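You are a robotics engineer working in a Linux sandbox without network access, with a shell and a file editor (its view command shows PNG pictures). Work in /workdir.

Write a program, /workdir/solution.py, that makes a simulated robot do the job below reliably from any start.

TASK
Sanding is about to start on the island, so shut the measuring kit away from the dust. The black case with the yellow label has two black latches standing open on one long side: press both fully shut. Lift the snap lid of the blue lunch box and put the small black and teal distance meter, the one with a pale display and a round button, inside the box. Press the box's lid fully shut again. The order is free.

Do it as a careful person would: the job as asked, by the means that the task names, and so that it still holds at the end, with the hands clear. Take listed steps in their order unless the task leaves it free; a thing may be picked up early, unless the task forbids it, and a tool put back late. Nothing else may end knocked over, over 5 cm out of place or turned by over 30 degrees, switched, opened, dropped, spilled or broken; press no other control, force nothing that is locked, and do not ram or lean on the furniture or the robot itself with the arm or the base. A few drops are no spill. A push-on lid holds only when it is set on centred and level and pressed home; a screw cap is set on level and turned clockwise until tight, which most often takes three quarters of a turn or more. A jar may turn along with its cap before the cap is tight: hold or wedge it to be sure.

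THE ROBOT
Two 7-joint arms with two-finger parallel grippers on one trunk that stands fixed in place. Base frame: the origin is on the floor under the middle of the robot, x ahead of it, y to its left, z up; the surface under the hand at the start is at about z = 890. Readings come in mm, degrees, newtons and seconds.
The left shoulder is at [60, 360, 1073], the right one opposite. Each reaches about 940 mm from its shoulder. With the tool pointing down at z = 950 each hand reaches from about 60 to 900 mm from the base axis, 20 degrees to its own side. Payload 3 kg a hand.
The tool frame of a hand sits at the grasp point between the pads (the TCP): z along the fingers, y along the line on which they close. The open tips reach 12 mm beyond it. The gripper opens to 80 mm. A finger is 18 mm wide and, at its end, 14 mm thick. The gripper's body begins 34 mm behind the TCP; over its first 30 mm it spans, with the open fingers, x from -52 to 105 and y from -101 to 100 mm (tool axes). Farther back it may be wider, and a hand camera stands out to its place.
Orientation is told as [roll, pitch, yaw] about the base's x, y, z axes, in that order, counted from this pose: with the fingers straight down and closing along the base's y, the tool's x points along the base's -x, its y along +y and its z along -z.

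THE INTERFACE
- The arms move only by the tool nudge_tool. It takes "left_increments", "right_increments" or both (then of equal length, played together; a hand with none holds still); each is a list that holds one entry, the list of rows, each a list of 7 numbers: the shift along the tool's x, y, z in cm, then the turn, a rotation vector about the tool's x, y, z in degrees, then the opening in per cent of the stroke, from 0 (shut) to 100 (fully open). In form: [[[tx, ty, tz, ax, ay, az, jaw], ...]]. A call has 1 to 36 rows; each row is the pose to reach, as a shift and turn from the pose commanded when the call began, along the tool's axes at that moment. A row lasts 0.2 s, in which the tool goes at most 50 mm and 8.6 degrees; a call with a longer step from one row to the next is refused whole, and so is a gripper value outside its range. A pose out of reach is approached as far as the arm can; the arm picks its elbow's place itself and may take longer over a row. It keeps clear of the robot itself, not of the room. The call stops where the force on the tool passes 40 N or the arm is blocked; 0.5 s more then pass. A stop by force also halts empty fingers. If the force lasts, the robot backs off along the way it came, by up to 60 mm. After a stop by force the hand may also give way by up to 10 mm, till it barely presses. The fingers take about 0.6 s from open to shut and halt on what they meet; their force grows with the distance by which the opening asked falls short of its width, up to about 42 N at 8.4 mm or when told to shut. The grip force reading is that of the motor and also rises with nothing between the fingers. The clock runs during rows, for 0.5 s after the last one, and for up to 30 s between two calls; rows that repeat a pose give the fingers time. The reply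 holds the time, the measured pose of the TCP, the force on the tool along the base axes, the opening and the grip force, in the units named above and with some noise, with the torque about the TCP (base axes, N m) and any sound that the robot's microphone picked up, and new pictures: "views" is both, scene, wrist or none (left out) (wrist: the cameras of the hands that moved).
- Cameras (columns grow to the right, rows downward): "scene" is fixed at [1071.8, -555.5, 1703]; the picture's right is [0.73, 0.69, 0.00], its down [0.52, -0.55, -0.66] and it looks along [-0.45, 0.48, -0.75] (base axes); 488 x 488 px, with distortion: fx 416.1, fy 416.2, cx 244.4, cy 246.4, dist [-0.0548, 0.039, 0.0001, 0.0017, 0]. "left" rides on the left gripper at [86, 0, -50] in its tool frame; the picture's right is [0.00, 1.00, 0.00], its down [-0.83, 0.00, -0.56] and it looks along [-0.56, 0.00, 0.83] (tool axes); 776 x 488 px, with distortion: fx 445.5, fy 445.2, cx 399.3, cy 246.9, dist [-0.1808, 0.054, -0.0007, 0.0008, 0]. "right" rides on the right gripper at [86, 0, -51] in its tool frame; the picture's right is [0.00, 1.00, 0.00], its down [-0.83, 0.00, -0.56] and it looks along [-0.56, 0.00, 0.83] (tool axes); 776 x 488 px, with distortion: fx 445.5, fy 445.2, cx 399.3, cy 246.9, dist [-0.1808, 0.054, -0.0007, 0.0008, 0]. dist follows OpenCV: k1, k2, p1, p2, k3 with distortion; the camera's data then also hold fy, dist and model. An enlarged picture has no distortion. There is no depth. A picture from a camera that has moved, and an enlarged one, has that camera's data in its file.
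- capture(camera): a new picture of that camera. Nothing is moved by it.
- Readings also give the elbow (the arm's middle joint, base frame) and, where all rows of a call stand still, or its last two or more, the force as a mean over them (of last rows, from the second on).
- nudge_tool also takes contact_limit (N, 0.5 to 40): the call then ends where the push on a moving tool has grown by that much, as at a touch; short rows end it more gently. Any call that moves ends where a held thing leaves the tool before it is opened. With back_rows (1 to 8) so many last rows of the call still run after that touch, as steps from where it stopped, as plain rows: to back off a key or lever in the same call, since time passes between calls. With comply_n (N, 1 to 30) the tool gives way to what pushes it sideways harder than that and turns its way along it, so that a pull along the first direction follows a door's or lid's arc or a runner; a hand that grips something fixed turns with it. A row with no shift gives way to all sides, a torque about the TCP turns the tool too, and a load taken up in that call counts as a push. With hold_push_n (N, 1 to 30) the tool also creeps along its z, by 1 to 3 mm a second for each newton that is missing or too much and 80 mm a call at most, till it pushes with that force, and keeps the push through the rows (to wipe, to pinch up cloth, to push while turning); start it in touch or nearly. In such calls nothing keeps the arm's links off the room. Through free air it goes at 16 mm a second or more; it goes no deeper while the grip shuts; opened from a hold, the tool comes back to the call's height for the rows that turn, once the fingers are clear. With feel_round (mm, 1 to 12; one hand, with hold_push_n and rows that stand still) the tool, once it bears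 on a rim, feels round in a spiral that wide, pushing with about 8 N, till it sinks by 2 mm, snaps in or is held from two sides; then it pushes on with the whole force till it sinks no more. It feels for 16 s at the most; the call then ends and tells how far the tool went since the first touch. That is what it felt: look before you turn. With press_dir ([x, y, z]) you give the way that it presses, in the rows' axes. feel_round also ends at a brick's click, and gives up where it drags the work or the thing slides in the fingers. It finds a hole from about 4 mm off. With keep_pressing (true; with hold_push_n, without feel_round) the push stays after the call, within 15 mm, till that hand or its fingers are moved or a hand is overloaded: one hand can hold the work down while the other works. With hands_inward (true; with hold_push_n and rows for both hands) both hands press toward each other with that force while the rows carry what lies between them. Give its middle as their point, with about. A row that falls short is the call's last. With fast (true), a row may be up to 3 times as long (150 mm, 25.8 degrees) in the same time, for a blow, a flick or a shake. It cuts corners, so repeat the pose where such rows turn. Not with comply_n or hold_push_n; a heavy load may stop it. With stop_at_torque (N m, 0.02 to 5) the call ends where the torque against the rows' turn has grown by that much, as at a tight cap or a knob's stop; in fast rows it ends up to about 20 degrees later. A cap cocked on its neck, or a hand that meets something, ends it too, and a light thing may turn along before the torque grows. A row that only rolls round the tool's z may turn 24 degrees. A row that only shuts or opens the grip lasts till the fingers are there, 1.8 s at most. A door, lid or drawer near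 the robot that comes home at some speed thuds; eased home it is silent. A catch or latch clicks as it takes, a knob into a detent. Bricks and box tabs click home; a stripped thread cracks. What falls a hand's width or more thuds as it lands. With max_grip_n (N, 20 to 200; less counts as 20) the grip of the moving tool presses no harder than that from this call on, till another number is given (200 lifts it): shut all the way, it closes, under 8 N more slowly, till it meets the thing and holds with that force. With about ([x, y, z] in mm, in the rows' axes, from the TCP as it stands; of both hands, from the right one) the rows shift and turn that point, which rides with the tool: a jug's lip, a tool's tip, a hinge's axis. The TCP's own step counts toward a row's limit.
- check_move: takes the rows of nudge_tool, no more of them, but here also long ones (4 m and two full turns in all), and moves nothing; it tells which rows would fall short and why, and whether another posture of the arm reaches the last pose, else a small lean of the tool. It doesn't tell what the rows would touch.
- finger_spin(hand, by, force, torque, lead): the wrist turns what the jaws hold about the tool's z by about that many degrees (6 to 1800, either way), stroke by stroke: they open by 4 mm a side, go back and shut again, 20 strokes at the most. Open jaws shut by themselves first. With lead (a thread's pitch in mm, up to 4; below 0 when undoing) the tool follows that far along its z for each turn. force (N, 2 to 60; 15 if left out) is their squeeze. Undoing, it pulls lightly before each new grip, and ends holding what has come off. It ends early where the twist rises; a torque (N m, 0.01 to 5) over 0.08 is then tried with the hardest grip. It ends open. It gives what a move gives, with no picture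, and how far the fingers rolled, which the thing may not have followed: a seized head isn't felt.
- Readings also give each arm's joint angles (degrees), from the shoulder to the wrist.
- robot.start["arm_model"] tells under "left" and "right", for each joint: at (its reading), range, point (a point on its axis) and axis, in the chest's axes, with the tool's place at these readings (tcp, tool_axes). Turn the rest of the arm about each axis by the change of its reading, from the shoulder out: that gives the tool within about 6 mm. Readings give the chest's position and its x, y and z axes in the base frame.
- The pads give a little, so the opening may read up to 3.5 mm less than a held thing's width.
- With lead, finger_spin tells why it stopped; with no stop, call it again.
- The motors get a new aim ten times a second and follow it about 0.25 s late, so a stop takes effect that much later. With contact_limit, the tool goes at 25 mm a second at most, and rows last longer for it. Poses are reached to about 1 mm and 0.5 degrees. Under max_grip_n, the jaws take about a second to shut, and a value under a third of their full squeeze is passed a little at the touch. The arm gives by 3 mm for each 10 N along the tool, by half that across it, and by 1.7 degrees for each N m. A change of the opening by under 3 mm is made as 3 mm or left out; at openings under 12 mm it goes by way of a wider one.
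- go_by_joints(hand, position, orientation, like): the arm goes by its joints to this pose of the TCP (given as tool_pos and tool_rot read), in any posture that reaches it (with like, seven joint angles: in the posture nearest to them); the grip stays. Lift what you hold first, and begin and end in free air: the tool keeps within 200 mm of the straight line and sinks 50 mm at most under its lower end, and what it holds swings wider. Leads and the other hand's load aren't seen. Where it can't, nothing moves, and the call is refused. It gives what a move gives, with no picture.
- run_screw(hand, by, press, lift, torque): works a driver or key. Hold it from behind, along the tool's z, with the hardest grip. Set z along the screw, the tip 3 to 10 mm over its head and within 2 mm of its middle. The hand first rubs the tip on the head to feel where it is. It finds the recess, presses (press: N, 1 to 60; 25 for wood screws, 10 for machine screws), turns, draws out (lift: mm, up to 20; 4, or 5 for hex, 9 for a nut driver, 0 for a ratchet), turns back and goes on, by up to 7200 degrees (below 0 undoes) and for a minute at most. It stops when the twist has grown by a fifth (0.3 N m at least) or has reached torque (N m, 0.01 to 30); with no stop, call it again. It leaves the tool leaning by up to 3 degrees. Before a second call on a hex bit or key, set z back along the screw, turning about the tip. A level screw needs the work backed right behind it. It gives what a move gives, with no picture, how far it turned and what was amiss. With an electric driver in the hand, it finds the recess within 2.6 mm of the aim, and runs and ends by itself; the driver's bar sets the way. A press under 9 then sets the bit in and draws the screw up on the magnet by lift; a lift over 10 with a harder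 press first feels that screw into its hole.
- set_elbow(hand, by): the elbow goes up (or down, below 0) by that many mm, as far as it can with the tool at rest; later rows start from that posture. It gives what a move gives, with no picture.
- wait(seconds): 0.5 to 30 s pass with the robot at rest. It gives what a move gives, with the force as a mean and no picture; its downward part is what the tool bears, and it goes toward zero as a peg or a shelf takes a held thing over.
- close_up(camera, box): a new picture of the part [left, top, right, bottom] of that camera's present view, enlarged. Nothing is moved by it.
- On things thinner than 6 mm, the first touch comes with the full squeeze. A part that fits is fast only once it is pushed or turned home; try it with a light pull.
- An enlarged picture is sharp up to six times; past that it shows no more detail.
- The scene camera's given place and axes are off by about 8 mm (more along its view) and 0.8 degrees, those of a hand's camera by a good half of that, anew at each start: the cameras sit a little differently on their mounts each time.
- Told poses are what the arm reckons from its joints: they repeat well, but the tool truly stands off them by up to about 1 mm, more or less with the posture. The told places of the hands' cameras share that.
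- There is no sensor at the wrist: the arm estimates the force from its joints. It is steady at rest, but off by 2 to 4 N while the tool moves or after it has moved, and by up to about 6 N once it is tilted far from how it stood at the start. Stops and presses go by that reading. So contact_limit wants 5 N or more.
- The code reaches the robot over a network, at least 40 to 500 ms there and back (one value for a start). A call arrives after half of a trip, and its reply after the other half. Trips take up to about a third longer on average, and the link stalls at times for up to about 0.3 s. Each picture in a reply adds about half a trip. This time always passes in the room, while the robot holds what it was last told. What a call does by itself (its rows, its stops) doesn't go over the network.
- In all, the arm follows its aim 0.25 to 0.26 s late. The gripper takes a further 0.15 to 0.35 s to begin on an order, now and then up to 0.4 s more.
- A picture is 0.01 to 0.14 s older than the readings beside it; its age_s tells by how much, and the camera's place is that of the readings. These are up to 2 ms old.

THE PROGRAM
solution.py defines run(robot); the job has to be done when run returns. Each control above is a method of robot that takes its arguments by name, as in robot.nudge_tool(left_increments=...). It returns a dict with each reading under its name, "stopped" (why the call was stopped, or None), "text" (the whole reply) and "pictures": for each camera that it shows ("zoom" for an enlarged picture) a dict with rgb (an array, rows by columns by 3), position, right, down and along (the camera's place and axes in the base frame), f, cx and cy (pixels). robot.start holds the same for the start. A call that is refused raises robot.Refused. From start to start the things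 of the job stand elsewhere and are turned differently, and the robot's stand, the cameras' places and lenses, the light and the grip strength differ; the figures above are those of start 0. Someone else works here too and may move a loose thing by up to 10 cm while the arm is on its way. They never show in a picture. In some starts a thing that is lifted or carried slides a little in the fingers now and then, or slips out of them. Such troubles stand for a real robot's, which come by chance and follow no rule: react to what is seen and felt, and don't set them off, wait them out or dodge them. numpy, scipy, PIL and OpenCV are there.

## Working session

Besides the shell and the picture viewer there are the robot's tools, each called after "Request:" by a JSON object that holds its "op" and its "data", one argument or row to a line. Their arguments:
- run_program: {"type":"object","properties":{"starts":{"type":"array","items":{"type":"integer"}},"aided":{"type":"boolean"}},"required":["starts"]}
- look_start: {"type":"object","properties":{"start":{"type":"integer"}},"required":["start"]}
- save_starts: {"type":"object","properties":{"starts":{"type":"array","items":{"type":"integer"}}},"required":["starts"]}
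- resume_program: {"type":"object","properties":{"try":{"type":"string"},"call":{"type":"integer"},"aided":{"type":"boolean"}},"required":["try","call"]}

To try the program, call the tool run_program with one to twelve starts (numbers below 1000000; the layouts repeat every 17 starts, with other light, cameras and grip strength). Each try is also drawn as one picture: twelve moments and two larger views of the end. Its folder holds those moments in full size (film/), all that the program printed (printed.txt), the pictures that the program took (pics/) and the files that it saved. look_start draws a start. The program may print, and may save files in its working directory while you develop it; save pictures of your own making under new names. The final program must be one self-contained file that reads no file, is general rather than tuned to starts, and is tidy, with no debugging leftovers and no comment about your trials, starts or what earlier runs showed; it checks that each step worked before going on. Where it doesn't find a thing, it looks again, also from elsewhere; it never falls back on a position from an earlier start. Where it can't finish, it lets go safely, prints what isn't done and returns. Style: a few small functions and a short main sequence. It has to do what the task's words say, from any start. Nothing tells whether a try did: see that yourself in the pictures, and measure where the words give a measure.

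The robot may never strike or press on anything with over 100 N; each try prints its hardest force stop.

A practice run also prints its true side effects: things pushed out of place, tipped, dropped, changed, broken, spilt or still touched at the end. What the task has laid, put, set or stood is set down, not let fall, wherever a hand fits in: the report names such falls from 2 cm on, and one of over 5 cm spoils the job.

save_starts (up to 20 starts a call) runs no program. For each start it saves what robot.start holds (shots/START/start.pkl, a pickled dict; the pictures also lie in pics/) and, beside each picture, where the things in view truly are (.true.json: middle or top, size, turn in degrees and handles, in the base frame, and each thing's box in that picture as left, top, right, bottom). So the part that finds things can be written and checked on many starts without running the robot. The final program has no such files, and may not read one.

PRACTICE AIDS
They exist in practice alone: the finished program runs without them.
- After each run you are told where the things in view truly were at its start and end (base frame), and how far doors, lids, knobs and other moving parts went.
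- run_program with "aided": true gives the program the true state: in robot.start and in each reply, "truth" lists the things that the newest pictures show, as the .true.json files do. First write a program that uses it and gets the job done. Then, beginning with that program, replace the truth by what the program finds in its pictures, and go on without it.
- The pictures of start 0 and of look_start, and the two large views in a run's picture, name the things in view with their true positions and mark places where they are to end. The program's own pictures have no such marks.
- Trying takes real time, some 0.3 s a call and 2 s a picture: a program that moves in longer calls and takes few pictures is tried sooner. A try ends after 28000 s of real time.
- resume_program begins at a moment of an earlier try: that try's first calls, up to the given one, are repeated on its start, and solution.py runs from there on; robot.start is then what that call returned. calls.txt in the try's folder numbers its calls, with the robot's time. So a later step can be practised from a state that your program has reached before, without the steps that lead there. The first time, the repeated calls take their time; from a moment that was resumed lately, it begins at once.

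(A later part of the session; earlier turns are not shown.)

```bash
cd /workdir && wc -l src/*.py dev/*.py && cat src/1_base.py src/2_vision.py
```

```text
  106 src/1_base.py
  222 src/2_vision.py
   58 src/3_arm.py
  223 src/4_plan.py
  275 src/5_steps.py
   21 dev/cam.py
   41 dev/collect.py
   12 dev/d1.py
   22 dev/d2.py
   11 dev/d3.py
   35 dev/data.py
   21 dev/e1.py
   15 dev/e2.py
   13 dev/e3.py
   22 dev/e4.py
   15 dev/e5.py
   55 dev/e6.py
   30 dev/ev.py
   16 dev/ev2.py
   35 dev/ev3.py
    6 dev/hand.py
   63 dev/lib0.py
   48 dev/lib1.py
   19 dev/mont.py
   68 dev/overlay.py
   17 dev/plan.py
   22 dev/plan2.py
   13 dev/res.py
   18 dev/slip.py
   13 dev/summ.py
   12 dev/sv.py
    8 dev/t1.py
   20 dev/t2.py
   14 dev/t3.py
   13 dev/t4.py
    6 dev/t5.py
   40 dev/tune.py
    1 dev/x0.py
   17 dev/x1.py
 1666 total
"""Put the distance meter into the lunch box, shut the box and latch the laser case.

Lengths are in mm and angles in degrees. The tool's pose and a thing's place are both
[x, y, z, roll, pitch, yaw]. A thing's own x points from the lip to the hinge (lunch box), from the
display to the button (meter), or from between the latches to the back (case).
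"""
import itertools

import cv2
import numpy as np
from scipy.spatial.transform import Rotation

TABLE = 890.0
DOWN = np.diag([-1.0, 1.0, -1.0])
SHOULDER = {"left": np.array([60.0, 360.0, 1073.0]), "right": np.array([60.0, -360.0, 1073.0])}
MID_YAW = {"left": -45.0, "right": 45.0}
PARK = {"left": np.array([500.0, 400, 1250, 0, 0, 0]), "right": np.array([500.0, -400, 1250, 0, 0, 0])}
WRIST_REACH, WRIST_TWIST = 710.0, 158.0
CRUISE, TOUCH = TABLE + 245, 10

HINGE = np.array([71.0, 0.0, 44.0])
BOX_TOP, BOX_FLOOR, LIP_WIDTH, METER_TOP, GRIP_HEIGHT = 75.0, 4.0, 70.0, 16.0, 24.0
SHUT, LID_OPEN, LATCH_OPEN = 0, 105, 70
LATCH_PIVOTS = (np.array([0.0, 81.0, 45.0]), np.array([0.0, -81.0, 45.0]))


class Unfinished(Exception):
    """A part of the job cannot be done."""


# ---------------------------------------------------------------- geometry

def turn(angles):
    return Rotation.from_euler("xyz", angles, degrees=True).as_matrix()


def tool_axes(pose):
    return turn(np.asarray(pose)[..., 3:]) @ DOWN


def wrap(angle, middle=0.0):
    return (angle - middle + 180) % 360 - 180 + middle


def to_base(place, points):
    return np.asarray(points) @ turn(place[3:]).T + place[:3]


def to_own(place, points):
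    return (np.asarray(points) - place[:3]) @ turn(place[3:])


def swung(points, angle, pivot=HINGE):
    """Points given from a pivot, once their part has turned by the angle about its y."""
    return np.asarray(points) @ turn([0, angle, 0]).T + pivot


def pose_at(point, angles, part=(0, 0, 0)):
    """The tool pose with these angles that brings a part of the tool to the point."""
    return np.r_[point - turn(angles) @ DOWN @ part, angles]


def shifted(pose, shift):
    return pose + np.r_[shift, 0, 0, 0]


def raised(pose, height):
    return shifted(pose, [0, 0, height])


def apart(place, other):
    return np.hypot(*(place[:2] - other[:2]))


def in_steps(way, step):
    """The poses after the first along a way, no more than a step and 7.5 degrees apart."""
    poses = []
    for start, end in zip(way, way[1:]):
        change = end - start
        count = int(np.ceil(max(1, np.linalg.norm(change[:3]) / step, np.abs(change[3:]).sum() / 7.5)))
        poses.extend(np.linspace(start, end, count + 1)[1:])
    return np.array(poses)


def lattice(low, high, spacing):
    ranges = [np.linspace(a, b, int(np.ceil((b - a) / spacing)) + 1) for a, b in zip(low, high)]
    return np.array(list(itertools.product(*ranges)))


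def corners(low, high):
    return np.array(list(itertools.product(*zip(low, high))), float)


def rounded(*layers, middle=(0, 0)):
    """Outline points of a stack of rounded rectangles, each (half x, half y, radius, z)."""
    arc = np.radians(np.linspace(0, 90, 5))
    return np.array([[middle[0] + sx * (x - r + r * np.cos(a)), middle[1] + sy * (y - r + r * np.sin(a)), z]
                     for x, y, r, z in layers for sx in (-1, 1) for sy in (-1, 1) for a in arc])


def finger(side, jaw):
    """Outline points of one finger in the tool's axes."""
    return np.array([[x, side * (jaw / 2 + y), z] for x in (-9, 9)
                     for z, thickness in ((12, 14), (-4, 14), (-19, 22), (-34, 27)) for y in (0, thickness)])


# ---------------------------------------------------------------- seeing

FINE, BLURS = 0.4, (20, 8, 4)
PAD_CORNER = np.array([7.8, 50.8, -7.7])

BASE = [rounded((60, 99, 20, 0), (68.5, 105, 24, 43)), corners((-71, -25, 23), (-60, 25, 43)),
        corners((60, 40, 39), (74, 78, 47)), corners((60, -78, 39), (74, -40, 47))]
LID = [rounded((68.5, 105, 24, 0), (67, 103.5, 24, 25), (58.5, 96, 18, 31), middle=(-71, 0)),
       corners((-146, -35, 3), (-135, 35, 10))]
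LATCH_TIP = corners((-2, -17, 18), (3, 17, 46))
METER = rounded((61, 24, 4, -16), (64, 27, 4, -13), (64, 27, 4, 13), (61, 24, 4, 16))
BUMPERS = [corners((56, -27.5, -15), (63, 27.5, 16)), corners((-63, -27.5, -15), (-56, 27.5, 16))]
DISPLAY = corners((-42.5, -15.5, 16), (11, 15.5, 16))
CASE = [rounded((101, 130, 12, 0), (102, 134, 14, 65), (99, 134, 14, 102), (93, 128, 10, 108), middle=(107, 0)),
        corners((-20, -49, 24), (-10, 49, 34))]
LABEL = corners((33.5, 13, 107), (61, 95, 107))

# The ways in which a meter that has fallen can lie: display showing, height, roll, pitch.
FALLEN = ([(True, 16, 0, 0), (True, 60, 0, 0), (False, 27, 90, 0), (False, 18, 180, 0)]
          + [(True, height, side * roll, side * pitch) for height, roll, pitch in ((32, 45, 0), (40, 0, 23), (50, 0, 35))
             for side in (1, -1)])


def box_shape(lid):
    return [("blue", 1, BASE + [swung(part, lid) for part in LID])]


def meter_shape(face_up):
    return [("black", 1, [METER]), ("teal", 1, BUMPERS)] + [("black", -1.5, [DISPLAY])] * face_up


def case_shape(_):
    return [("black", 1, CASE), ("yellow", 2, [LABEL])]


def ramp(value, low, high):
    return np.clip((value - low) / (high - low), 0, 1)


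def bands(values, seen, blur):
    """A fine blur of the values less a coarse one, taken over the seen pixels alone."""
    fine, coarse = (cv2.GaussianBlur(values, (0, 0), width) / (cv2.GaussianBlur(seen, (0, 0), width) + 1e-6)
                    for width in (FINE * blur, blur))
    return seen * (fine - coarse)


class View:
    """A picture freed of distortion, with maps of the colours that tell the things apart."""

    def __init__(self, picture):
        height, width = picture["rgb"].shape[:2]
        self.f, self.centre = picture["f"], np.array([0.6 * width, 0.6 * height])
        lens = np.array([[self.f, 0, picture["cx"]], [0, picture.get("fy", self.f), picture["cy"]], [0, 0, 1]])
        plain = np.array([[self.f, 0, self.centre[0]], [0, self.f, self.centre[1]], [0, 0, 1]])
        grid = cv2.initUndistortRectifyMap(lens, np.array(picture.get("dist", [0.0] * 5)), None, plain,
                                           (int(1.2 * width), int(1.2 * height)), cv2.CV_32FC1)
        rgb = cv2.remap(np.float32(picture["rgb"]), *grid, cv2.INTER_LINEAR, borderMode=cv2.BORDER_REPLICATE)
        self.seen = cv2.remap(np.ones((height, width), np.float32), *grid, cv2.INTER_NEAREST)
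        self.position = np.array(picture["position"], float)
        self.axes = np.array([picture["right"], picture["down"], picture["along"]], float)
        red, green, blue = cv2.split(cv2.GaussianBlur(rgb, (0, 0), 0.7))
        self.maps = {"dark": -np.log(np.maximum(np.maximum(red, green), blue) + 12),
                     "blue": ramp((blue - np.maximum(red, green)) / (blue + 60), 0.04, 0.18),
                     "teal": ramp((np.minimum(green, blue) - red - np.abs(green - blue)) / (green + 40), 0.03, 0.15),
                     "yellow": ramp((np.minimum(red, 1.25 * green) - blue) / (red + 40), 0.25, 0.45)}
        self.maps["black"] = self.maps["dark"] - 1.2 * self.maps["blue"]

    def project(self, points):
        ahead = (points - self.position) @ self.axes.T
        return self.centre + self.f * ahead[..., :2] / np.maximum(ahead[..., 2:], 10)

    def on_level(self, pixel, height):
        ray = np.r_[(pixel - self.centre) / self.f, 1] @ self.axes
        return self.position + ray * (TABLE + height - self.position[2]) / min(ray[2], -1e-3)

    def outline(self, parts, scale=1.0, shape=None):
        """The pixels that these convex parts cover, in the picture shrunk by the scale."""
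        mask = np.zeros(shape or self.seen.shape, np.uint8)
        for points in parts:
            pixels = (self.project(points) + 0.5) * scale - 0.5
            cv2.fillConvexPoly(mask, cv2.convexHull(np.int32(16 * pixels)), 1, shift=4)
        return mask

    def edges(self, colour, blur):
        """A colour's edges as bands so many pixels wide, shrunk to suit; what is seen of them; the scale."""
        scale = 1 / max(1, int(blur / 3))
        seen, values = (cv2.resize(image, None, fx=scale, fy=scale, interpolation=cv2.INTER_AREA)
                        for image in (self.seen, self.seen * self.maps[colour]))
        return np.clip(bands(values, seen, blur * scale), -0.25, 0.25), seen, scale

    def patches(self, colour, height, least_area):
        """Where the largest patches of a colour (of at least that many mm2) lie within the arms' range."""
        count, _, stats, middles = cv2.connectedComponentsWithStats(np.uint8(self.maps[colour] * self.seen > 0.5))
        found = []
        for index in 1 + np.argsort(-stats[1:count, cv2.CC_STAT_AREA]):
            point = self.on_level(middles[index], height)
            area = stats[index, cv2.CC_STAT_AREA] * (np.linalg.norm(point - self.position) / self.f) ** 2
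            if area > least_area and 400 < point[0] < 1000 and abs(point[1]) < 600:
                found.append(point)
        return found[:5]


def find_pad_corner(view, pose, side):
    """The pixel of the sharp corner of an open finger's black pad, or None."""
    corner = PAD_CORNER * [1, side, 1]
    expected, *ends = view.project(pose[:3] + (corner + [[0, 0, 0], [0, 0, 12], [0, -7 * side, 0]]) @ tool_axes(pose).T)
    x, y = np.int32(expected)
    columns, rows = np.float32(np.meshgrid(np.arange(x - 60, x + 60, 0.5), np.arange(y - 60, y + 60, 0.5)))
    edges = []
    for end, other in (ends, ends[::-1]):
        along = end - expected
        inward = np.array([-along[1], along[0]]) / np.linalg.norm(along)
        inward *= 2 * np.sign(inward @ (other - expected))
        inner, outer = (sum(cv2.remap(view.maps["dark"], columns + float(dx), rows + float(dy), cv2.INTER_LINEAR)
                            for dx, dy in np.linspace(0.1, 1, 12)[:, None] * along + offset) / 12
                        for offset in (inward, -inward))
        edges.append(np.maximum(inner - outer, 0))
    score = edges[0] * np.sqrt(edges[1])
    best = np.unravel_index(score.argmax(), score.shape)
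    return np.array([columns[best], rows[best]]) if score[best] > 0.2 else None


def mount_error(view, pose):
    """How far the camera sits from its told place (tool axes), judged by the open fingers, or None."""
    pixels = [find_pad_corner(view, pose, side) for side in (-1, 1)]
    if any(pixel is None for pixel in pixels) or abs(pixels[0][1] - pixels[1][1]) > 16:
        return None
    depth = 2 * PAD_CORNER[1] * view.f / np.linalg.norm(pixels[1] - pixels[0])
    seen_at = view.position + depth * np.r_[(np.mean(pixels, 0) - view.centre) / view.f, 1] @ view.axes
    error = PAD_CORNER * [1, 0, 1] - (seen_at - pose[:3]) @ tool_axes(pose)
    return error if np.linalg.norm(error) < 16 else None


class Match:
    """How well a shape's outlines lie on a view's colour edges, blurred by so many mm."""

    def __init__(self, view, shape, near, blur):
        self.view, self.shape, self.step = view, shape, blur
        self.blur = blur * view.f / np.linalg.norm(to_base(near, [0, 0, 40]) - view.position)
        self.images = {colour: view.edges(colour, self.blur) for colour, _, _ in shape}

    def layers(self, place):
        axes = turn(place[3:]).T
        for colour, weight, parts in self.shape:
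            image, seen, scale = self.images[colour]
            mask = self.view.outline([part @ axes + place[:3] for part in parts], scale, image.shape)
            yield weight, image, seen, scale, mask

    def score(self, place):
        return sum(weight * cv2.mean(image, mask)[0] * cv2.countNonZero(mask) / (self.blur * scale) ** 2
                   for weight, image, _, scale, mask in self.layers(place))

    def quality(self, place):
        """The share of a perfect match's score that the shape's layers get, on average."""
        shares = []
        for weight, image, seen, scale, mask in self.layers(place):
            perfect = (mask * bands(seen * mask, seen, self.blur * scale)).sum()
            shares.append(np.sign(weight) * (image * mask).sum() / (perfect + 10))
        return np.mean(shares)

    def climb(self, place):
        best, step = self.score(place), self.step
        while step > self.step / 20:
            moves = np.zeros((3, 6))
            moves[:2, :3], moves[2, 5] = turn([0, 0, place[5]]).T[:2], 0.6
            trials = place + step * np.vstack([moves, -moves])
            scores = [self.score(trial) for trial in trials]
            if max(scores) > best + 1e-6:
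                best, place = max(scores), trials[np.argmax(scores)]
            else:
                step /= 2
        return place


class Thing:
    """A thing of the job: how it looks, how it may lie, and its place and state as last seen."""

    def __init__(self, name, shape, stances, colour, marks, least_area, least_quality):
        self.name, self.shape, self.stances = name, shape, stances
        self.colour, self.marks, self.least_area, self.least_quality = colour, marks, least_area, least_quality
        self.place = self.state = None

    def fit(self, view, state, places):
        """From these guesses: the best match's score, its quality, its place and the state."""
        for blur, keep in zip(BLURS, (8, 4, 2)):
            match = Match(view, self.shape(state), places[0], blur)
            places = sorted(map(match.climb, sorted(places, key=match.score)[-keep:]), key=match.score, reverse=True)
        return match.score(places[0]), match.quality(places[0]), places[0], state

    def guesses(self, view):
        """Groups of (x, y, yaw): the thing's marks set on each patch of its colour, and its last place."""
        groups = [[(*(point - turn([0, 0, yaw]) @ mark)[:2], yaw) for mark in self.marks for yaw in range(0, 360, 15)]
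                  for point in view.patches(self.colour, self.marks[0][2], self.least_area)]
        return groups if self.place is None else groups + [[(*self.place[:2], self.place[5] + yaw) for yaw in (0, 180)]]

    def spot(self, view):
        """Search the whole view for the thing; False if it isn't there."""
        fits = [self.fit(view, state, [np.array([x, y, TABLE + height, roll, pitch, yaw]) for x, y, yaw in group])
                for group in self.guesses(view) for state, height, roll, pitch in self.stances]
        fits = [fit for fit in fits if fit[1] > self.least_quality]
        if fits:
            _, _, self.place, self.state = max(fits, key=lambda fit: fit[0])
        return bool(fits)

    def confirm(self, view):
        """Refine the place from a closer view; False if the thing is no longer there."""
        _, quality, place, _ = self.fit(view, self.state, [self.place])
        still = quality > 0.75 * self.least_quality and apart(place, self.place) < 12 and abs(place[5] - self.place[5]) < 6
        if still:
            self.place = place
        return still

    def stays(self, view):
        """Whether a view that shows only an edge or two of the thing agrees with its place."""
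        return Match(view, self.shape(self.state), self.place, BLURS[0]).quality(self.place) > 0.3


def latch_share(view, case, pivot):
    """How clearly the dark flap of an open latch stands out against the island."""
    return Match(view, [("black", 1, [swung(LATCH_TIP, -LATCH_OPEN, pivot)])], case, 8).quality(case)
```

```bash
cd /workdir && cat src/3_arm.py src/4_plan.py
```

```text
# ---------------------------------------------------------------- moving

class Arm:
    """One arm with its hand camera. Poses are absolute; each call starts from the measured pose."""

    def __init__(self, robot, side):
        self.robot, self.side, self.reply = robot, side, robot.start
        self.jaw, self.load, self.clicked, self.mount_errors = 80.0, None, False, []

    def reading(self, name):
        return self.reply[f"{self.side}_{name}"]

    @property
    def pose(self):
        roll, pitch, yaw = self.reading("tool_rot")
        return np.r_[self.reading("tool_pos"), roll, pitch, wrap(yaw, MID_YAW[self.side])]

    def play(self, poses, **options):
        start, axes = self.pose, tool_axes(self.pose)
        turns = Rotation.from_matrix(axes.T @ tool_axes(poses)).as_rotvec(degrees=True)
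        rows = np.c_[(poses[:, :3] - start[:3]) @ axes / 10, turns, np.full(len(poses), self.jaw / 0.8)]
        self.reply = self.robot.nudge_tool(**{f"{self.side}_increments": [rows.tolist()]}, **options)
        self.clicked |= "click" in self.reply["text"]

    def move(self, *way, step=40, **options):
        """Go along the poses; False if the robot stopped before the end."""
        while len(way):
            poses = in_steps([self.pose, *way], step)
            self.play(poses[:36], **options)
            if self.reply["stopped"]:
                return False
            way = poses[36:]
        return True

    def set_jaw(self, opening):
        """Open or shut the fingers and give the width that they come to."""
        self.jaw = opening
        self.move(self.pose)
        return self.reading("gripper_width")

    def view(self):
        """The last picture, corrected for the camera's seat and with the hand masked out."""
        view, pose, width = View(self.reply["pictures"][self.side]), self.pose, self.reading("gripper_width")
        error = mount_error(view, pose) if width > 79 else None
        if error is not None:
            self.mount_errors.append(error)
        if self.mount_errors:
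            view.position += tool_axes(pose) @ np.median(self.mount_errors, axis=0)
        parts = [finger(-1, width), finger(1, width)] + ([] if self.load is None else [self.load])
        hidden = view.outline([pose[:3] + part @ tool_axes(pose).T for part in parts])
        view.seen *= 1 - cv2.dilate(hidden, np.ones((25, 25), np.uint8))
        return view

    def look(self):
        self.move(self.pose, views="wrist")
        return self.view()


# ---------------------------------------------------------------- planning

HAND = np.vstack([lattice((-25, -101, -110), (25, 101, -34), 17), lattice((-53, -17, -95), (105, 17, -51), 17),
                  lattice((-47, -47, -250), (47, 47, -110), 32)])
MARGINS = (8, 0, -5)
BOX_GRASP, METER_GRASP = ((0, 0, BOX_TOP), 80), ((-18, 0, METER_TOP), 0)


def block(place, low, high, angle=0, pivot=(0, 0, 0)):
    return to_base(place, pivot), turn(place[3:]) @ turn([0, angle, 0]), low, high


def box_blocks(place, lid=SHUT):
    walls = [((-72, -104, 0), (-60, 104, 44)), ((60, -104, 0), (72, 104, 44)),
             ((-72, -104, 0), (72, -96, 44)), ((-72, 96, 0), (72, 104, 44))]
    base = [((-72, -104, 0), (72, 104, 44))] if lid == SHUT else walls
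    return [block(place, *part) for part in base] + [block(place, (-142, -104, 0), (0, 104, 31), lid, HINGE)]


def meter_blocks(place, margin=0):
    return [block(place, (-63 - margin, -27 - margin, -16), (63 + margin, 27 + margin, 24))]


def case_blocks(place):
    return [block(place, (3, -134, 0), (212, 134, 110)), block(place, (-45, -100, 20), (3, 100, 65))]


def filled(blocks):
    return np.vstack([origin + lattice(low, high, 25) @ axes.T for origin, axes, low, high in blocks])


def gap(points, blocks):
    """The least distance of the points from the blocks."""
    own = [((points - origin) @ axes, low, high) for origin, axes, low, high in blocks]
    return min((np.linalg.norm(spots - np.clip(spots, low, high), axis=-1).min() for spots, low, high in own), default=np.inf)


def overreach(side, poses):
    """By how much each pose is too far for the wrist (mm), and twisted too far for it (degrees)."""
    along = tool_axes(poses)[..., 2]
    flange = poses[..., :3] - 207 * along - SHOULDER[side]
    height = np.sum(flange * along, -1)
    sideways = np.linalg.norm(flange - along * height[..., None], axis=-1)
    twist = poses[..., 5] - np.degrees(np.arctan2(flange[..., 1], flange[..., 0])) - MID_YAW[side]
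    return np.hypot(height, sideways - 88) - WRIST_REACH, np.abs(twist) - WRIST_TWIST


def within_reach(side, poses):
    """The poses, drawn in toward the shoulder as far as they must be."""
    poses = np.array(poses)
    inward = SHOULDER[side][:2] - poses[..., :2]
    inward /= np.linalg.norm(inward, axis=-1, keepdims=True)
    for _ in range(4):
        poses[..., :2] += inward * np.maximum(overreach(side, poses)[0], 0)[..., None]
    return poses


def ascent(side, pose):
    """The way from a pose up to cruising height."""
    return within_reach(side, in_steps([pose, raised(pose, max(0, CRUISE - pose[2]))], 30))


def hand_points(poses, jaw=80, load=None):
    own = np.vstack([HAND, finger(-1, jaw), finger(1, jaw)] + ([] if load is None else [load]))
    return poses[:, None, :3] + own @ tool_axes(poses).transpose(0, 2, 1)


def feasible(side, poses, blocks, margin=0, **hand):
    """Whether the arm reaches the poses and keeps clear of the blocks, from above and back."""
    poses = np.array(poses)
    too_far, twisted = overreach(side, poses)
    if too_far.max() > -margin or twisted.max() > 0:
        return False
    return gap(hand_points(np.vstack([poses, ascent(side, poses[0]), ascent(side, poses[-1])]), **hand), blocks) > 8 + margin


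def azimuth(side, point):
    return np.degrees(np.arctan2(point[1] - SHOULDER[side][1], point[0] - SHOULDER[side][0]))


def right_yaw(yaw):
    return wrap(yaw, MID_YAW["right"])


def lip_pose(box, sense, lid=SHUT, out=15):
    """The pads beside the two ends of the lip, so far out from it. The sense picks the camera's side."""
    lean = lid - np.interp(lid, [5, 65], [20, 98])
    angles = [0, sense * lean, right_yaw(box[2] + 90 - 90 * sense)]
    return pose_at(to_base(box, swung([-144 - out, 0, 6], lid)), angles, [-6 * sense, 0, 9])


def lifting_way(box, sense):
    """The held lip's arc, till the lid is past its balance. It draws back the box that the fingers nudged."""
    return [lip_pose(np.r_[to_base(box, [3 - lid / 16, 0, 0])[:2], box[2]], sense, lid, 0) for lid in range(0, 83, 2)]


def shutting_way(box, sense):
    """With the lid's edge between the open fingers, one pulls it over its balance and one lets it down.

    The hand leans so that the lip falls on the middle of the second pad, where nothing can catch it.
    """
    def pose(lid, spot, lean, pad):
        angles = [-lean * sense, 0, right_yaw(box[2] + 90 * sense)]
        return pose_at(to_base(box, swung(spot, lid)), angles, [0, pad[0] * sense, pad[1]])

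    astride = pose(LID_OPEN, [-134, 0, 28], 30, (-18, 2))
    pulling = [pose(lid, [-134, 0, 28], np.interp(lid, [60, 75, LID_OPEN], [29, 14, 30]), (-40, 2)) for lid in range(LID_OPEN, 59, -3)]
    lowering = [pose(lid, [-146, 0, 3], min(35, 63 - lid), (40, 1)) for lid in range(36, 8, -3)]
    outside = shifted(astride, -45 * tool_axes(astride)[:, 2])
    return [outside, astride, *pulling, *lowering, pose(9, [-171, 0, 3], 35, (40, 1))]


def box_pose(box, sense, spot):
    """The upright hand at a spot of the box, its fingers closing across the box."""
    return np.r_[to_base(box, spot), 0, 0, right_yaw(box[2] + 90 * sense)]


def grip_pose(meter, sense, offset):
    return np.r_[to_base(meter, [offset, 0, GRIP_HEIGHT]), 0, 0, right_yaw(meter[2] + 90 - 90 * sense)]


def slide_pose(place, spot, pitch, yaw):
    """The fingertips on a spot of a thing's top."""
    return pose_at(to_base(place, spot), [0, pitch, yaw], [9 * (pitch < 0), 0, 12])


def latch_pose(case, pivot, yaw, angle=100, out=25):
    """The shut fingertips on the arc of a latch's outer face, so far out from it."""
    spot = swung([0, 0, 31], -angle, pivot) - [out, 0, 0]
    return pose_at(to_base(case, spot), [0, -30, wrap(case[2] + yaw, MID_YAW["left"])], [-9, 0, 12])


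def lifting_senses(box, blocks, margin=0):
    return [sense for sense in (1, -1) if feasible("right", [lip_pose(box, sense), *lifting_way(box, sense)[::4]], blocks, margin)]


def filling_senses(box, blocks, margin=0):
    """The ways round in which the hand can both lay the meter in and shut the lid."""
    senses = sorted((1, -1), key=lambda sense: abs(right_yaw(box[2] + 90 * sense) - MID_YAW["right"]))
    return [sense for sense in senses
            if feasible("right", [box_pose(box, sense, [-6, y, GRIP_HEIGHT]) for y in (-15, 15)], blocks, margin)
            and feasible("right", shutting_way(box, sense)[::3], blocks, margin)]


def grips(meter, blocks, margin=0):
    senses = sorted((1, -1), key=lambda sense: abs(grip_pose(meter, sense, 0)[5] - MID_YAW["right"]))
    return [(sense, offset) for offset in (0, -15, 15, -30, 30) for sense in senses
            if feasible("right", [grip_pose(meter, sense, offset)], blocks, margin)]


def roomiest(choices, place, blocks):
    """The first of the choices that leave the hand the most room."""
    for margin in MARGINS:
        for choice in choices(place, blocks, margin):
            return choice
    raise Unfinished("the hand has no room to work")


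def box_suits(box, case, margin):
    """Whether the box can be opened, filled and shut at this place."""
    return (lifting_senses(box, case, margin) and filling_senses(box, case, margin)
            and gap(filled(box_blocks(box, 50) + box_blocks(box, LID_OPEN)), case) > 3 + margin)


def meter_suits(meter, box, case, margin):
    """Whether the meter is out of the way of the lid's lifting, and can then be gripped."""
    opened = box_blocks(box, LID_OPEN)
    return (gap(filled(meter_blocks(meter)), opened) > 3 + margin and grips(meter, opened + case, margin)
            and lifting_senses(box, meter_blocks(meter, margin) + case, min(margin, 0)))


def slide_leans(place, shift, spot, jaw, blocks):
    """The pitches and yaws at which the hand can slide a thing by that spot of its top."""
    leans = ((pitch, azimuth("right", place) + yaw) for yaw in (0, 30, -30, 60, -60, 90, -90, 120, 150, 180) for pitch in (-25, 0))
    return (lean for lean in leans
            if feasible("right", [slide_pose(place + share * shift, spot, *lean) for share in np.linspace(0, 1, 5)], blocks, jaw=jaw))


def swept(blocks, shift):
    """Points of the blocks along a straight slide, but for its very beginning."""
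    return filled(blocks) + np.linspace(15 / max(np.linalg.norm(shift), 15), 1, 8)[:, None, None] * shift


def shifts(place, suits, margin, grasp, outline, blocks):
    """The slides that bring a thing to a place that suits, shortest first; no slide if it suits where it is."""
    if suits(place, margin):
        yield np.zeros(3)
    for shift in sorted(lattice((-210, -210, 0), (210, 210, 0), 15), key=np.linalg.norm)[1:]:
        x, y, _ = place + shift
        if (min(place[0], 585) <= x <= max(place[0], 805) and y >= min(place[1], -420) and gap(swept(outline, shift), blocks) > 0
                and suits(place + shift, margin + 8) and any(slide_leans(place, shift, *grasp, blocks))):
            yield shift


def plan_slides(box, lid, meter, case):
    """How far to slide the meter, and then the box, so that the hand can work on both; None if it can't."""
    standing, slack = box_blocks(box, lid), 5 if lid == SHUT else MARGINS[-1]
    box_shifts = shifts(box, lambda place, margin: box_suits(place, case, margin), slack, BOX_GRASP, standing, case)
    for box_shift in itertools.islice(box_shifts, 0, 100, 10):
        track = swept(standing, box_shift)

        def suits(place, margin):
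            return gap(track, meter_blocks(place)) > margin and meter_suits(place, box + box_shift, case, margin)

        for meter_shift in shifts(meter, suits, slack, METER_GRASP, meter_blocks(meter), standing + case):
            return meter_shift, box_shift
    return None


def low_way(start, goal, blocks, load):
    """The shortest level way past the blocks, straight or by a lane across the island, or None."""
    def corner(x, y, end):
        return np.r_[x, y, goal[2], end[3:]]

    ways = [[start, corner(x, y, end), goal] for x in range(580, 801, 55) for y in range(-480, 121, 55) for end in (start, goal)]
    ways += [[start, corner(x, start[1], goal), corner(x, goal[1] - y, goal), goal] for x in range(580, 801, 20) for y in (0, 30)]
    for way in [[start, goal]] + sorted(ways, key=lambda way: sum(map(apart, way, way[1:]))):
        poses = in_steps(way, 20)
        if np.max(overreach("right", poses)) <= 0 and gap(hand_points(poses, 55, load), blocks) > 8:
            return poses
    return None
```

```bash
cd /workdir && cat src/5_steps.py; cat dev/build.sh dev/overlay.py dev/slip.py dev/x0.py
```

```text
# ---------------------------------------------------------------- the steps

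class Bench:
    """The two arms and what is known of the three things."""

    def __init__(self, robot):
        self.left, self.right = Arm(robot, "left"), Arm(robot, "right")
        self.box = Thing("lunch box", box_shape, (SHUT, LID_OPEN), "blue", [(0, 0, 60), (80, 0, 60)], 3000, 0.55)
        self.meter = Thing("distance meter", meter_shape, (None,), "teal", [(58, 0, 25), (-58, 0, 25)], 40, 0.2)
        self.case = Thing("case", case_shape, (None,), "yellow", [(47, 54, 107)], 600, 0.45)
        self.box_shift = np.zeros(3)
        self.case.spot(self.left.view())
        view = self.right.view()
        self.box.spot(view)
        self.meter.spot(view)


def travel(arm, goal):
    """Rise, cross over everything and come down to the goal, the last part by feel; False at a touch."""
    goal = within_reach(arm.side, goal)
    up, down = ascent(arm.side, arm.pose), np.vstack([ascent(arm.side, goal)[::-1], goal])
    high = down[:, 2] > TABLE + 150
    across = within_reach(arm.side, in_steps([up[-1], down[0]], 40))
    return arm.move(*up, *across, *down[high]) and arm.move(*down[~high], contact_limit=TOUCH)


def viewpoint(arm, thing, attempt):
    """A pose whose camera looks down on the thing; it varies with the attempt."""
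    place, toward = thing.place, azimuth(arm.side, thing.place)
    if thing.shape is box_shape:
        yaw = wrap(2 * place[2] + 180, 2 * toward + 40) / 2
        aside = 69 * np.sign(wrap(yaw - toward)) * (-1) ** (attempt // 2)
        behind = [-170, aside, 0]
    elif thing.shape is case_shape:
        yaw, behind = wrap(place[2], MID_YAW[arm.side]), [-100, 40 * (0, 1, -1)[attempt % 3], 0]
    else:
        yaw, behind = toward + (0, 90, -60)[attempt // 2 % 3], [-110, 0, 0]
    camera = np.r_[place[:2], CRUISE + 50] + turn([0, 0, yaw]) @ behind
    return pose_at(camera, [0, 0, yaw], [86, 0, -50])


def find(arm, thing):
    """Locate a thing from right above it; where it is not seen, search from several lookouts."""
    outward = np.sign(SHOULDER[arm.side][1])
    lookouts = itertools.cycle([(560, 220), (560, 0), (430, 150), (560, 430), (680, 250), (430, 400)])
    seen = thing.place is not None
    for attempt in range(12):
        expected = thing.place if seen else None
        if seen:
            travel(arm, viewpoint(arm, thing, attempt))
        else:
            x, y = next(lookouts)
            travel(arm, np.array([x, outward * y, TABLE + 340, 0, 0, 0]))
        view = arm.look()
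        seen = thing.spot(view)
        if seen and expected is not None and apart(expected, thing.place) < 25:
            return view
    raise Unfinished(f"the {thing.name} was not found")


def close_in(arm, thing, aim, heights):
    """Come down over aim(place), looking from each height; False if the thing has been moved."""
    arm.jaw = 80
    for index, height in enumerate(heights):
        pose = within_reach(arm.side, raised(aim(thing.place), height))
        arrived = arm.move(pose, contact_limit=TOUCH) if index else travel(arm, pose)
        if not (arrived and thing.confirm(arm.look())):
            return False
    return True


def slide(bench, thing, shift):
    """Slide the shut box or the meter by the fingertips on its top."""
    arm, blocks = bench.right, case_blocks(bench.case.place)
    spot, jaw = BOX_GRASP if thing is bench.box else METER_GRASP
    if thing is bench.meter:
        blocks += box_blocks(bench.box.place, bench.box.state)
    lean = next(slide_leans(thing.place, shift, spot, jaw, blocks), None)
    if lean is None:
        raise Unfinished(f"the hand has no room to slide the {thing.name}")
    if not close_in(arm, thing, lambda place: slide_pose(place, spot, *lean), (45,)):
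        return
    arm.set_jaw(jaw)
    touch = slide_pose(thing.place, spot, *lean)
    arm.move(raised(touch, 10), contact_limit=TOUCH) and arm.move(raised(touch, -10), step=2, contact_limit=6)
    if abs(arm.pose[2] - touch[2]) < 7:
        down = tool_axes(arm.pose).T @ [0, 0, -1]
        arm.move(shifted(arm.pose, shift * (1 + 4 / np.linalg.norm(shift))), step=6, hold_push_n=6, press_dir=down.tolist())
        thing.place = thing.place + shift
        bench.box_shift += shift * (thing is bench.box)
    arm.move(raised(arm.pose, 40))
    arm.set_jaw(80)


def make_room(bench):
    """Slide the meter or the box to where the hand can work on both; False if neither has to move."""
    box = bench.box
    plan = plan_slides(box.place, box.state, bench.meter.place, case_blocks(bench.case.place))
    if box.state == LID_OPEN and (plan is None or plan[1].any()):
        shut_lid(bench)
    elif plan is None:
        raise Unfinished("the hand has no room to work on the lunch box and the distance meter")
    elif plan[0].any():
        slide(bench, bench.meter, plan[0])
    elif plan[1].any():
        slide(bench, box, plan[1])
    else:
        return False
    return True


def lift_lid(bench):
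    """Take the lip by its two ends and swing the lid over its balance."""
    arm, box = bench.right, bench.box
    sense = roomiest(lifting_senses, box.place, case_blocks(bench.case.place) + meter_blocks(bench.meter.place))
    if not (close_in(arm, box, lambda place: lip_pose(place, sense), (80,))
            and arm.move(lip_pose(box.place, sense), contact_limit=TOUCH) and box.stays(arm.look())):
        return
    arm.move(lip_pose(box.place, sense, out=-3), step=3, contact_limit=TOUCH)
    if arm.set_jaw(LIP_WIDTH - 2) > LIP_WIDTH - 1:
        arm.move(*lifting_way(box.place, sense))
    arm.set_jaw(80)
    arm.move(shifted(arm.pose, -30 * tool_axes(arm.pose)[:, 2]), step=10)


def set_down(arm, pose):
    """Lower the meter by feel and let go, unless it meets something well above the pose."""
    arm.move(raised(pose, 8), contact_limit=TOUCH) and arm.move(raised(pose, -6), step=2, contact_limit=6)
    if arm.pose[2] > pose[2] + 25 and arm.reading("gripper_width") > 20:
        return False
    arm.set_jaw(66)
    arm.load = None
    arm.move(raised(arm.pose, 45), step=10)
    return True


def carry(bench, goal):
    """Take the meter to the goal, low over the island where there is a way."""
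    arm = bench.right
    blocks = box_blocks(bench.box.place, LID_OPEN) + case_blocks(bench.case.place)
    lifted = within_reach("right", np.r_[arm.pose[:2], goal[2], arm.pose[3:]])
    way = low_way(lifted, goal, blocks, arm.load)
    return travel(arm, goal) if way is None else arm.move(lifted, *way, step=20)


def put_meter_in(bench):
    arm, box, meter, case = bench.right, bench.box, bench.meter, case_blocks(bench.case.place)
    sense, offset = roomiest(grips, meter.place, box_blocks(box.place, LID_OPEN) + case)
    facing = roomiest(filling_senses, box.place, case)
    if not close_in(arm, meter, lambda place: grip_pose(place, sense, offset), (100, 38)):
        return
    grip = grip_pose(meter.place, sense, offset)
    if not arm.move(raised(grip, 30), grip, contact_limit=TOUCH) or arm.set_jaw(0) < 25:
        arm.set_jaw(80)
        return
    arm.load = (filled(meter_blocks(meter.place)) - grip[:3]) @ tool_axes(grip)
    aside = facing * sense * offset / 2
    laid = box_pose(box.place, facing, [-6, aside, GRIP_HEIGHT + BOX_FLOOR])
    if carry(bench, box_pose(box.place, facing, [-25, aside, GRIP_HEIGHT + 58])) and arm.move(raised(laid, 48)):
        set_down(arm, laid)
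    meter.place = np.r_[arm.pose[:2], arm.pose[5] + 90 - 90 * sense]
    if arm.load is not None and arm.reading("gripper_width") > 20:
        carry(bench, raised(grip, 60))
        set_down(arm, grip)
    arm.load = None
    arm.set_jaw(80)


def shut_lid(bench):
    """Ease the open lid down and press it home; True if it clicked and lies flat."""
    arm, box, case = bench.right, bench.box, case_blocks(bench.case.place)
    sense = roomiest(filling_senses, box.place, case)
    if box.state == LID_OPEN:
        if not close_in(arm, box, lambda place: shutting_way(place, sense)[0], (0,)):
            return False
        arm.clicked = False
        outside, astride, *way, free = shutting_way(box.place, sense)
        if not (arm.move(outside, astride, contact_limit=TOUCH) and arm.move(*way) and arm.move(free, step=2)):
            return False
        find(arm, box)
    press = box_pose(box.place, sense, [-45, 0, BOX_TOP + 12])
    arm.jaw = 0
    if box.state != SHUT or not travel(arm, raised(press, 20)):
        return False
    touched = not arm.move(raised(press, -10), step=2, contact_limit=15)
    flat = touched and arm.pose[2] < press[2] + 2.5
    arm.move(raised(press, 40))
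    arm.set_jaw(80)
    return flat and arm.clicked


def press_latch(bench, pivot):
    """Swing a latch up and push it on, little by little, till it clicks."""
    arm, case = bench.left, bench.case
    blocks = box_blocks(bench.box.place, bench.box.state) if bench.box.place is not None else []
    yaws = [yaw for yaw in (0, -20, 20, -35, 35)
            if feasible("left", [latch_pose(case.place, pivot, yaw), latch_pose(case.place, pivot, yaw, SHUT, 0)], blocks, jaw=0)]
    if not yaws:
        raise Unfinished("the hand cannot get at a latch of the case")
    if not close_in(arm, case, lambda place: latch_pose(place, pivot, yaws[0]), (160,)):
        return False
    arm.set_jaw(0)
    arm.clicked = False
    if arm.move(latch_pose(case.place, pivot, yaws[0]), contact_limit=TOUCH):
        arm.move(*(latch_pose(case.place, pivot, yaws[0], angle, 0) for angle in range(100, 19, -10)), step=5)
        for out in range(6, -11, -2):
            if arm.clicked or not arm.move(latch_pose(case.place, pivot, yaws[0], SHUT, out), step=2):
                break
        arm.move(latch_pose(case.place, pivot, yaws[0], SHUT, 40), step=15)
    arm.set_jaw(80)
    return arm.clicked


# ---------------------------------------------------------------- the job

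def stow_meter(bench):
    for _ in range(12):
        find(bench.right, bench.box)
        find(bench.right, bench.meter)
        if np.all(np.abs(to_own(bench.box.place, [*bench.meter.place[:2], 0])[:2]) < (50, 85)):
            return
        if not make_room(bench):
            (put_meter_in if bench.box.state == LID_OPEN else lift_lid)(bench)
    raise Unfinished("the distance meter is not in the lunch box")


def shut_box(bench):
    for _ in range(4):
        shut = shut_lid(bench)
        find(bench.right, bench.box)
        if shut and bench.box.state == SHUT:
            return
    raise Unfinished("the lunch box's lid is not pressed shut")


def return_box(bench):
    """Undo the sliding of the box, where it went far."""
    for _ in range(3):
        if np.linalg.norm(bench.box_shift) < 25:
            return
        slide(bench, bench.box, -bench.box_shift)
        find(bench.right, bench.box)
    raise Unfinished("the lunch box is not back in its place")


def shut_latches(bench):
    find(bench.left, bench.case)
    for index, pivot in enumerate(LATCH_PIVOTS):
        clicked = False
        for _ in range(4):
            clicked |= press_latch(bench, pivot)
            view = find(bench.left, bench.case)
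            if clicked and latch_share(view, bench.case.place, pivot) < 0.12:
                break
        else:
            print(f"Not done: the case's {('left', 'right')[index]} latch is not shut")


def pack_box(bench):
    find(bench.left, bench.case)
    travel(bench.left, PARK["left"])
    stow_meter(bench)
    shut_box(bench)
    return_box(bench)


def run(robot):
    bench = Bench(robot)
    for part, arm in ((pack_box, bench.right), (shut_latches, bench.left)):
        try:
            part(bench)
        except (Unfinished, robot.Refused) as trouble:
            print(f"Not done ({part.__name__.replace('_', ' ')}): {trouble}")
        arm.set_jaw(80)
        travel(arm, PARK[arm.side])
#!/bin/bash
cd /workdir; cat src/*.py "$@" > solution.py; python -c "import ast;ast.parse(open('solution.py').read())" && wc -l solution.py


# ======== dev overlay
import pickle, time
LOG=[]; TRUTH={}; DUMP=[0]
def log(*a):
    LOG.append(' '.join(str(np.round(x,1).tolist()) if isinstance(x,(np.ndarray,np.floating,float)) else str(x) for x in a)); open('log.txt','w').write('\n'.join(LOG)+'\n')
def note(r):
    for t in r.get('truth',[]): TRUTH[t['name']]=t
def true_places():
    T=TRUTH; out={}
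    if 'lunch box' in T: t=T['lunch box']; out['box']=np.array([*t['centre'][:2],wrap(t['yaw']+90)])
    if 'lunch box lid' in T: out['lid']=T['lunch box lid']['now']
    if 'distance meter' in T: t=T['distance meter']; out['meter']=np.array([*t['centre'][:2],t['yaw']]); out['meter_z']=t['centre'][2]; out['meter_tilt']=t['tilt']
    for n,s in(('laser case left latch',1),('laser case right latch',-1)):
        if n in T:
            t=T[n]; a=-np.array(t['axis']); yaw=np.degrees(np.arctan2(a[1],a[0]))-90
            out['case']=np.r_[(np.array(t['pivot'])-s*81*a)[:2],yaw]; out['latch%d'%s]=t['now']
    return out
_play=Arm.play
def play(self,poses,**kw):
    _play(self,poses,**kw); L=self.reply; note(L)
    heard=[l for l in L['text'].split('\n') if 'heard' in l or 'reach' in l or 'left the' in l]
    log('t',L['clock'],self.side[0],'n',len(poses),'aim',poses[-1],'err',(self.pose-poses[-1])[:3],'F',self.reading('wrist_force'),'w',self.reading('gripper_width'),self.reading('finger_force'),'J7',self.reading('joint angles')[6],{k:v for k,v in kw.items() if k!='press_dir'} or '',(L['stopped'] or '')[:110],heard or '')
Arm.play=play
_view=Arm.view
TAG=['']
def view(self):
    v=_view(self); DUMP[0]+=1; note(self.reply)
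    p=dict(self.reply['pictures'][self.side]); p['rgb']=cv2.imencode('.png',np.ascontiguousarray(p['rgb'][...,::-1]).astype(np.uint8))[1]
    pickle.dump(dict(picture=p,pose=self.pose,width=self.reading('gripper_width'),load=self.load,truth=true_places(),side=self.side,tag=TAG[0],errors=list(self.mount_errors),pad=PAD_CORNER),open('v%03d.pkl'%DUMP[0],'wb'))
    log('   view',DUMP[0],TAG[0],{k:np.round(x,1).tolist() for k,x in true_places().items()})
    return v
Arm.view=view
def _err(thing):
    k={'lunch box':'box','distance meter':'meter','case':'case'}[thing.name]; t=true_places().get(k)
    if t is None or thing.place is None: return ''
    return np.r_[to_own(t,[*thing.place[:2],0])[:2],wrap(thing.place[2]-t[2])]
FITS=[]
_fit=Thing.fit
def fit(self,*a):
    r=_fit(self,*a); FITS.append(r); return r
Thing.fit=fit
def _seeing(name):
    f=getattr(Thing,name)
    def g(self,view):
        FITS.clear(); ok=f(self,view); best=sorted(FITS,key=lambda r:-r[0])[:4]
        log('   *',name,'v%d'%DUMP[0],self.name,ok,self.place if self.place is not None else None,self.state,'ERR',_err(self),[(round(float(r[0]),1),round(float(r[1]),2),r[3]) for r in best]); return ok
    setattr(Thing,name,g)
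_seeing('spot'); _seeing('confirm')
def _traced(name):
    f=globals()[name]
    def g(*a,**k):
        old=TAG[0]; TAG[0]=(old+'/' if name in('find','close_in') else '')+name
        if name not in('find','close_in'): log('>>',name,[np.round(x,1).tolist() if isinstance(x,np.ndarray) else x.name for x in a if isinstance(x,(np.ndarray,Thing))])
        try: r=f(*a,**k)
        finally: TAG[0]=old
        if name!='find' and r is not None and not(name=='close_in' and r): log('<<',name,r)
        return r
    globals()[name]=g
for _n in('find','close_in','slide','lift_lid','put_meter_in','shut_lid','press_latch','return_box'): _traced(_n)
_ls=latch_share
def latch_share(*a):
    r=_ls(*a); log('   * latch_share',round(float(r),2)); return r
_stays=Thing.stays
def stays(self,view):
    ok=_stays(self,view); log('   * stays v%d'%DUMP[0],self.name,ok,'ERR',_err(self),round(float(Match(view,self.shape(self.state),self.place,BLURS[0]).quality(self.place)),2)); return ok
Thing.stays=stays

# ======== emulated slips: the fingers open at a random spot near the rim, several times a run
import random
_carry=carry; SLIPPED=[]
def carry(bench,goal):
    if len(SLIPPED)>=SLIPS: return _carry(bench,goal)
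    arm=bench.right; play=arm.play
    def drop(poses,**kw):
        own=np.abs(to_own(bench.box.place,poses[:,:3])); d=np.maximum(own[:,0]-67,own[:,1]-103); want=random.SystemRandom().uniform(*SLIP_AT)
        ok=(d<want)&(poses[:,2]>goal[2]-1); k=int(np.argmax(ok)) if ok.any() else len(d)-1
        play(poses[:k+1]); SLIPPED.append(1)
        arm.jaw=72; play(arm.pose[None]); play(np.array([arm.pose]*4),views='both'); arm.jaw=0
        arm.reply['stopped']='slip'; arm.reply['right_gripper_width']=0.0; note(arm.reply); t=true_places()
        log('>> DROP',round(want),'rel',np.round(to_own(P6(t['box']),[*t['meter'][:2],t['meter_z']])).tolist(),'yaw',round(wrap(t['meter'][2]-t['box'][2])),'tilt',t['meter_tilt'],'lid',t['lid'])
    arm.play=drop
    try: return _carry(bench,goal)
    finally: del arm.play
def shut_latches(bench): pass
SLIP_AT=(-10,45); SLIPS=3
```

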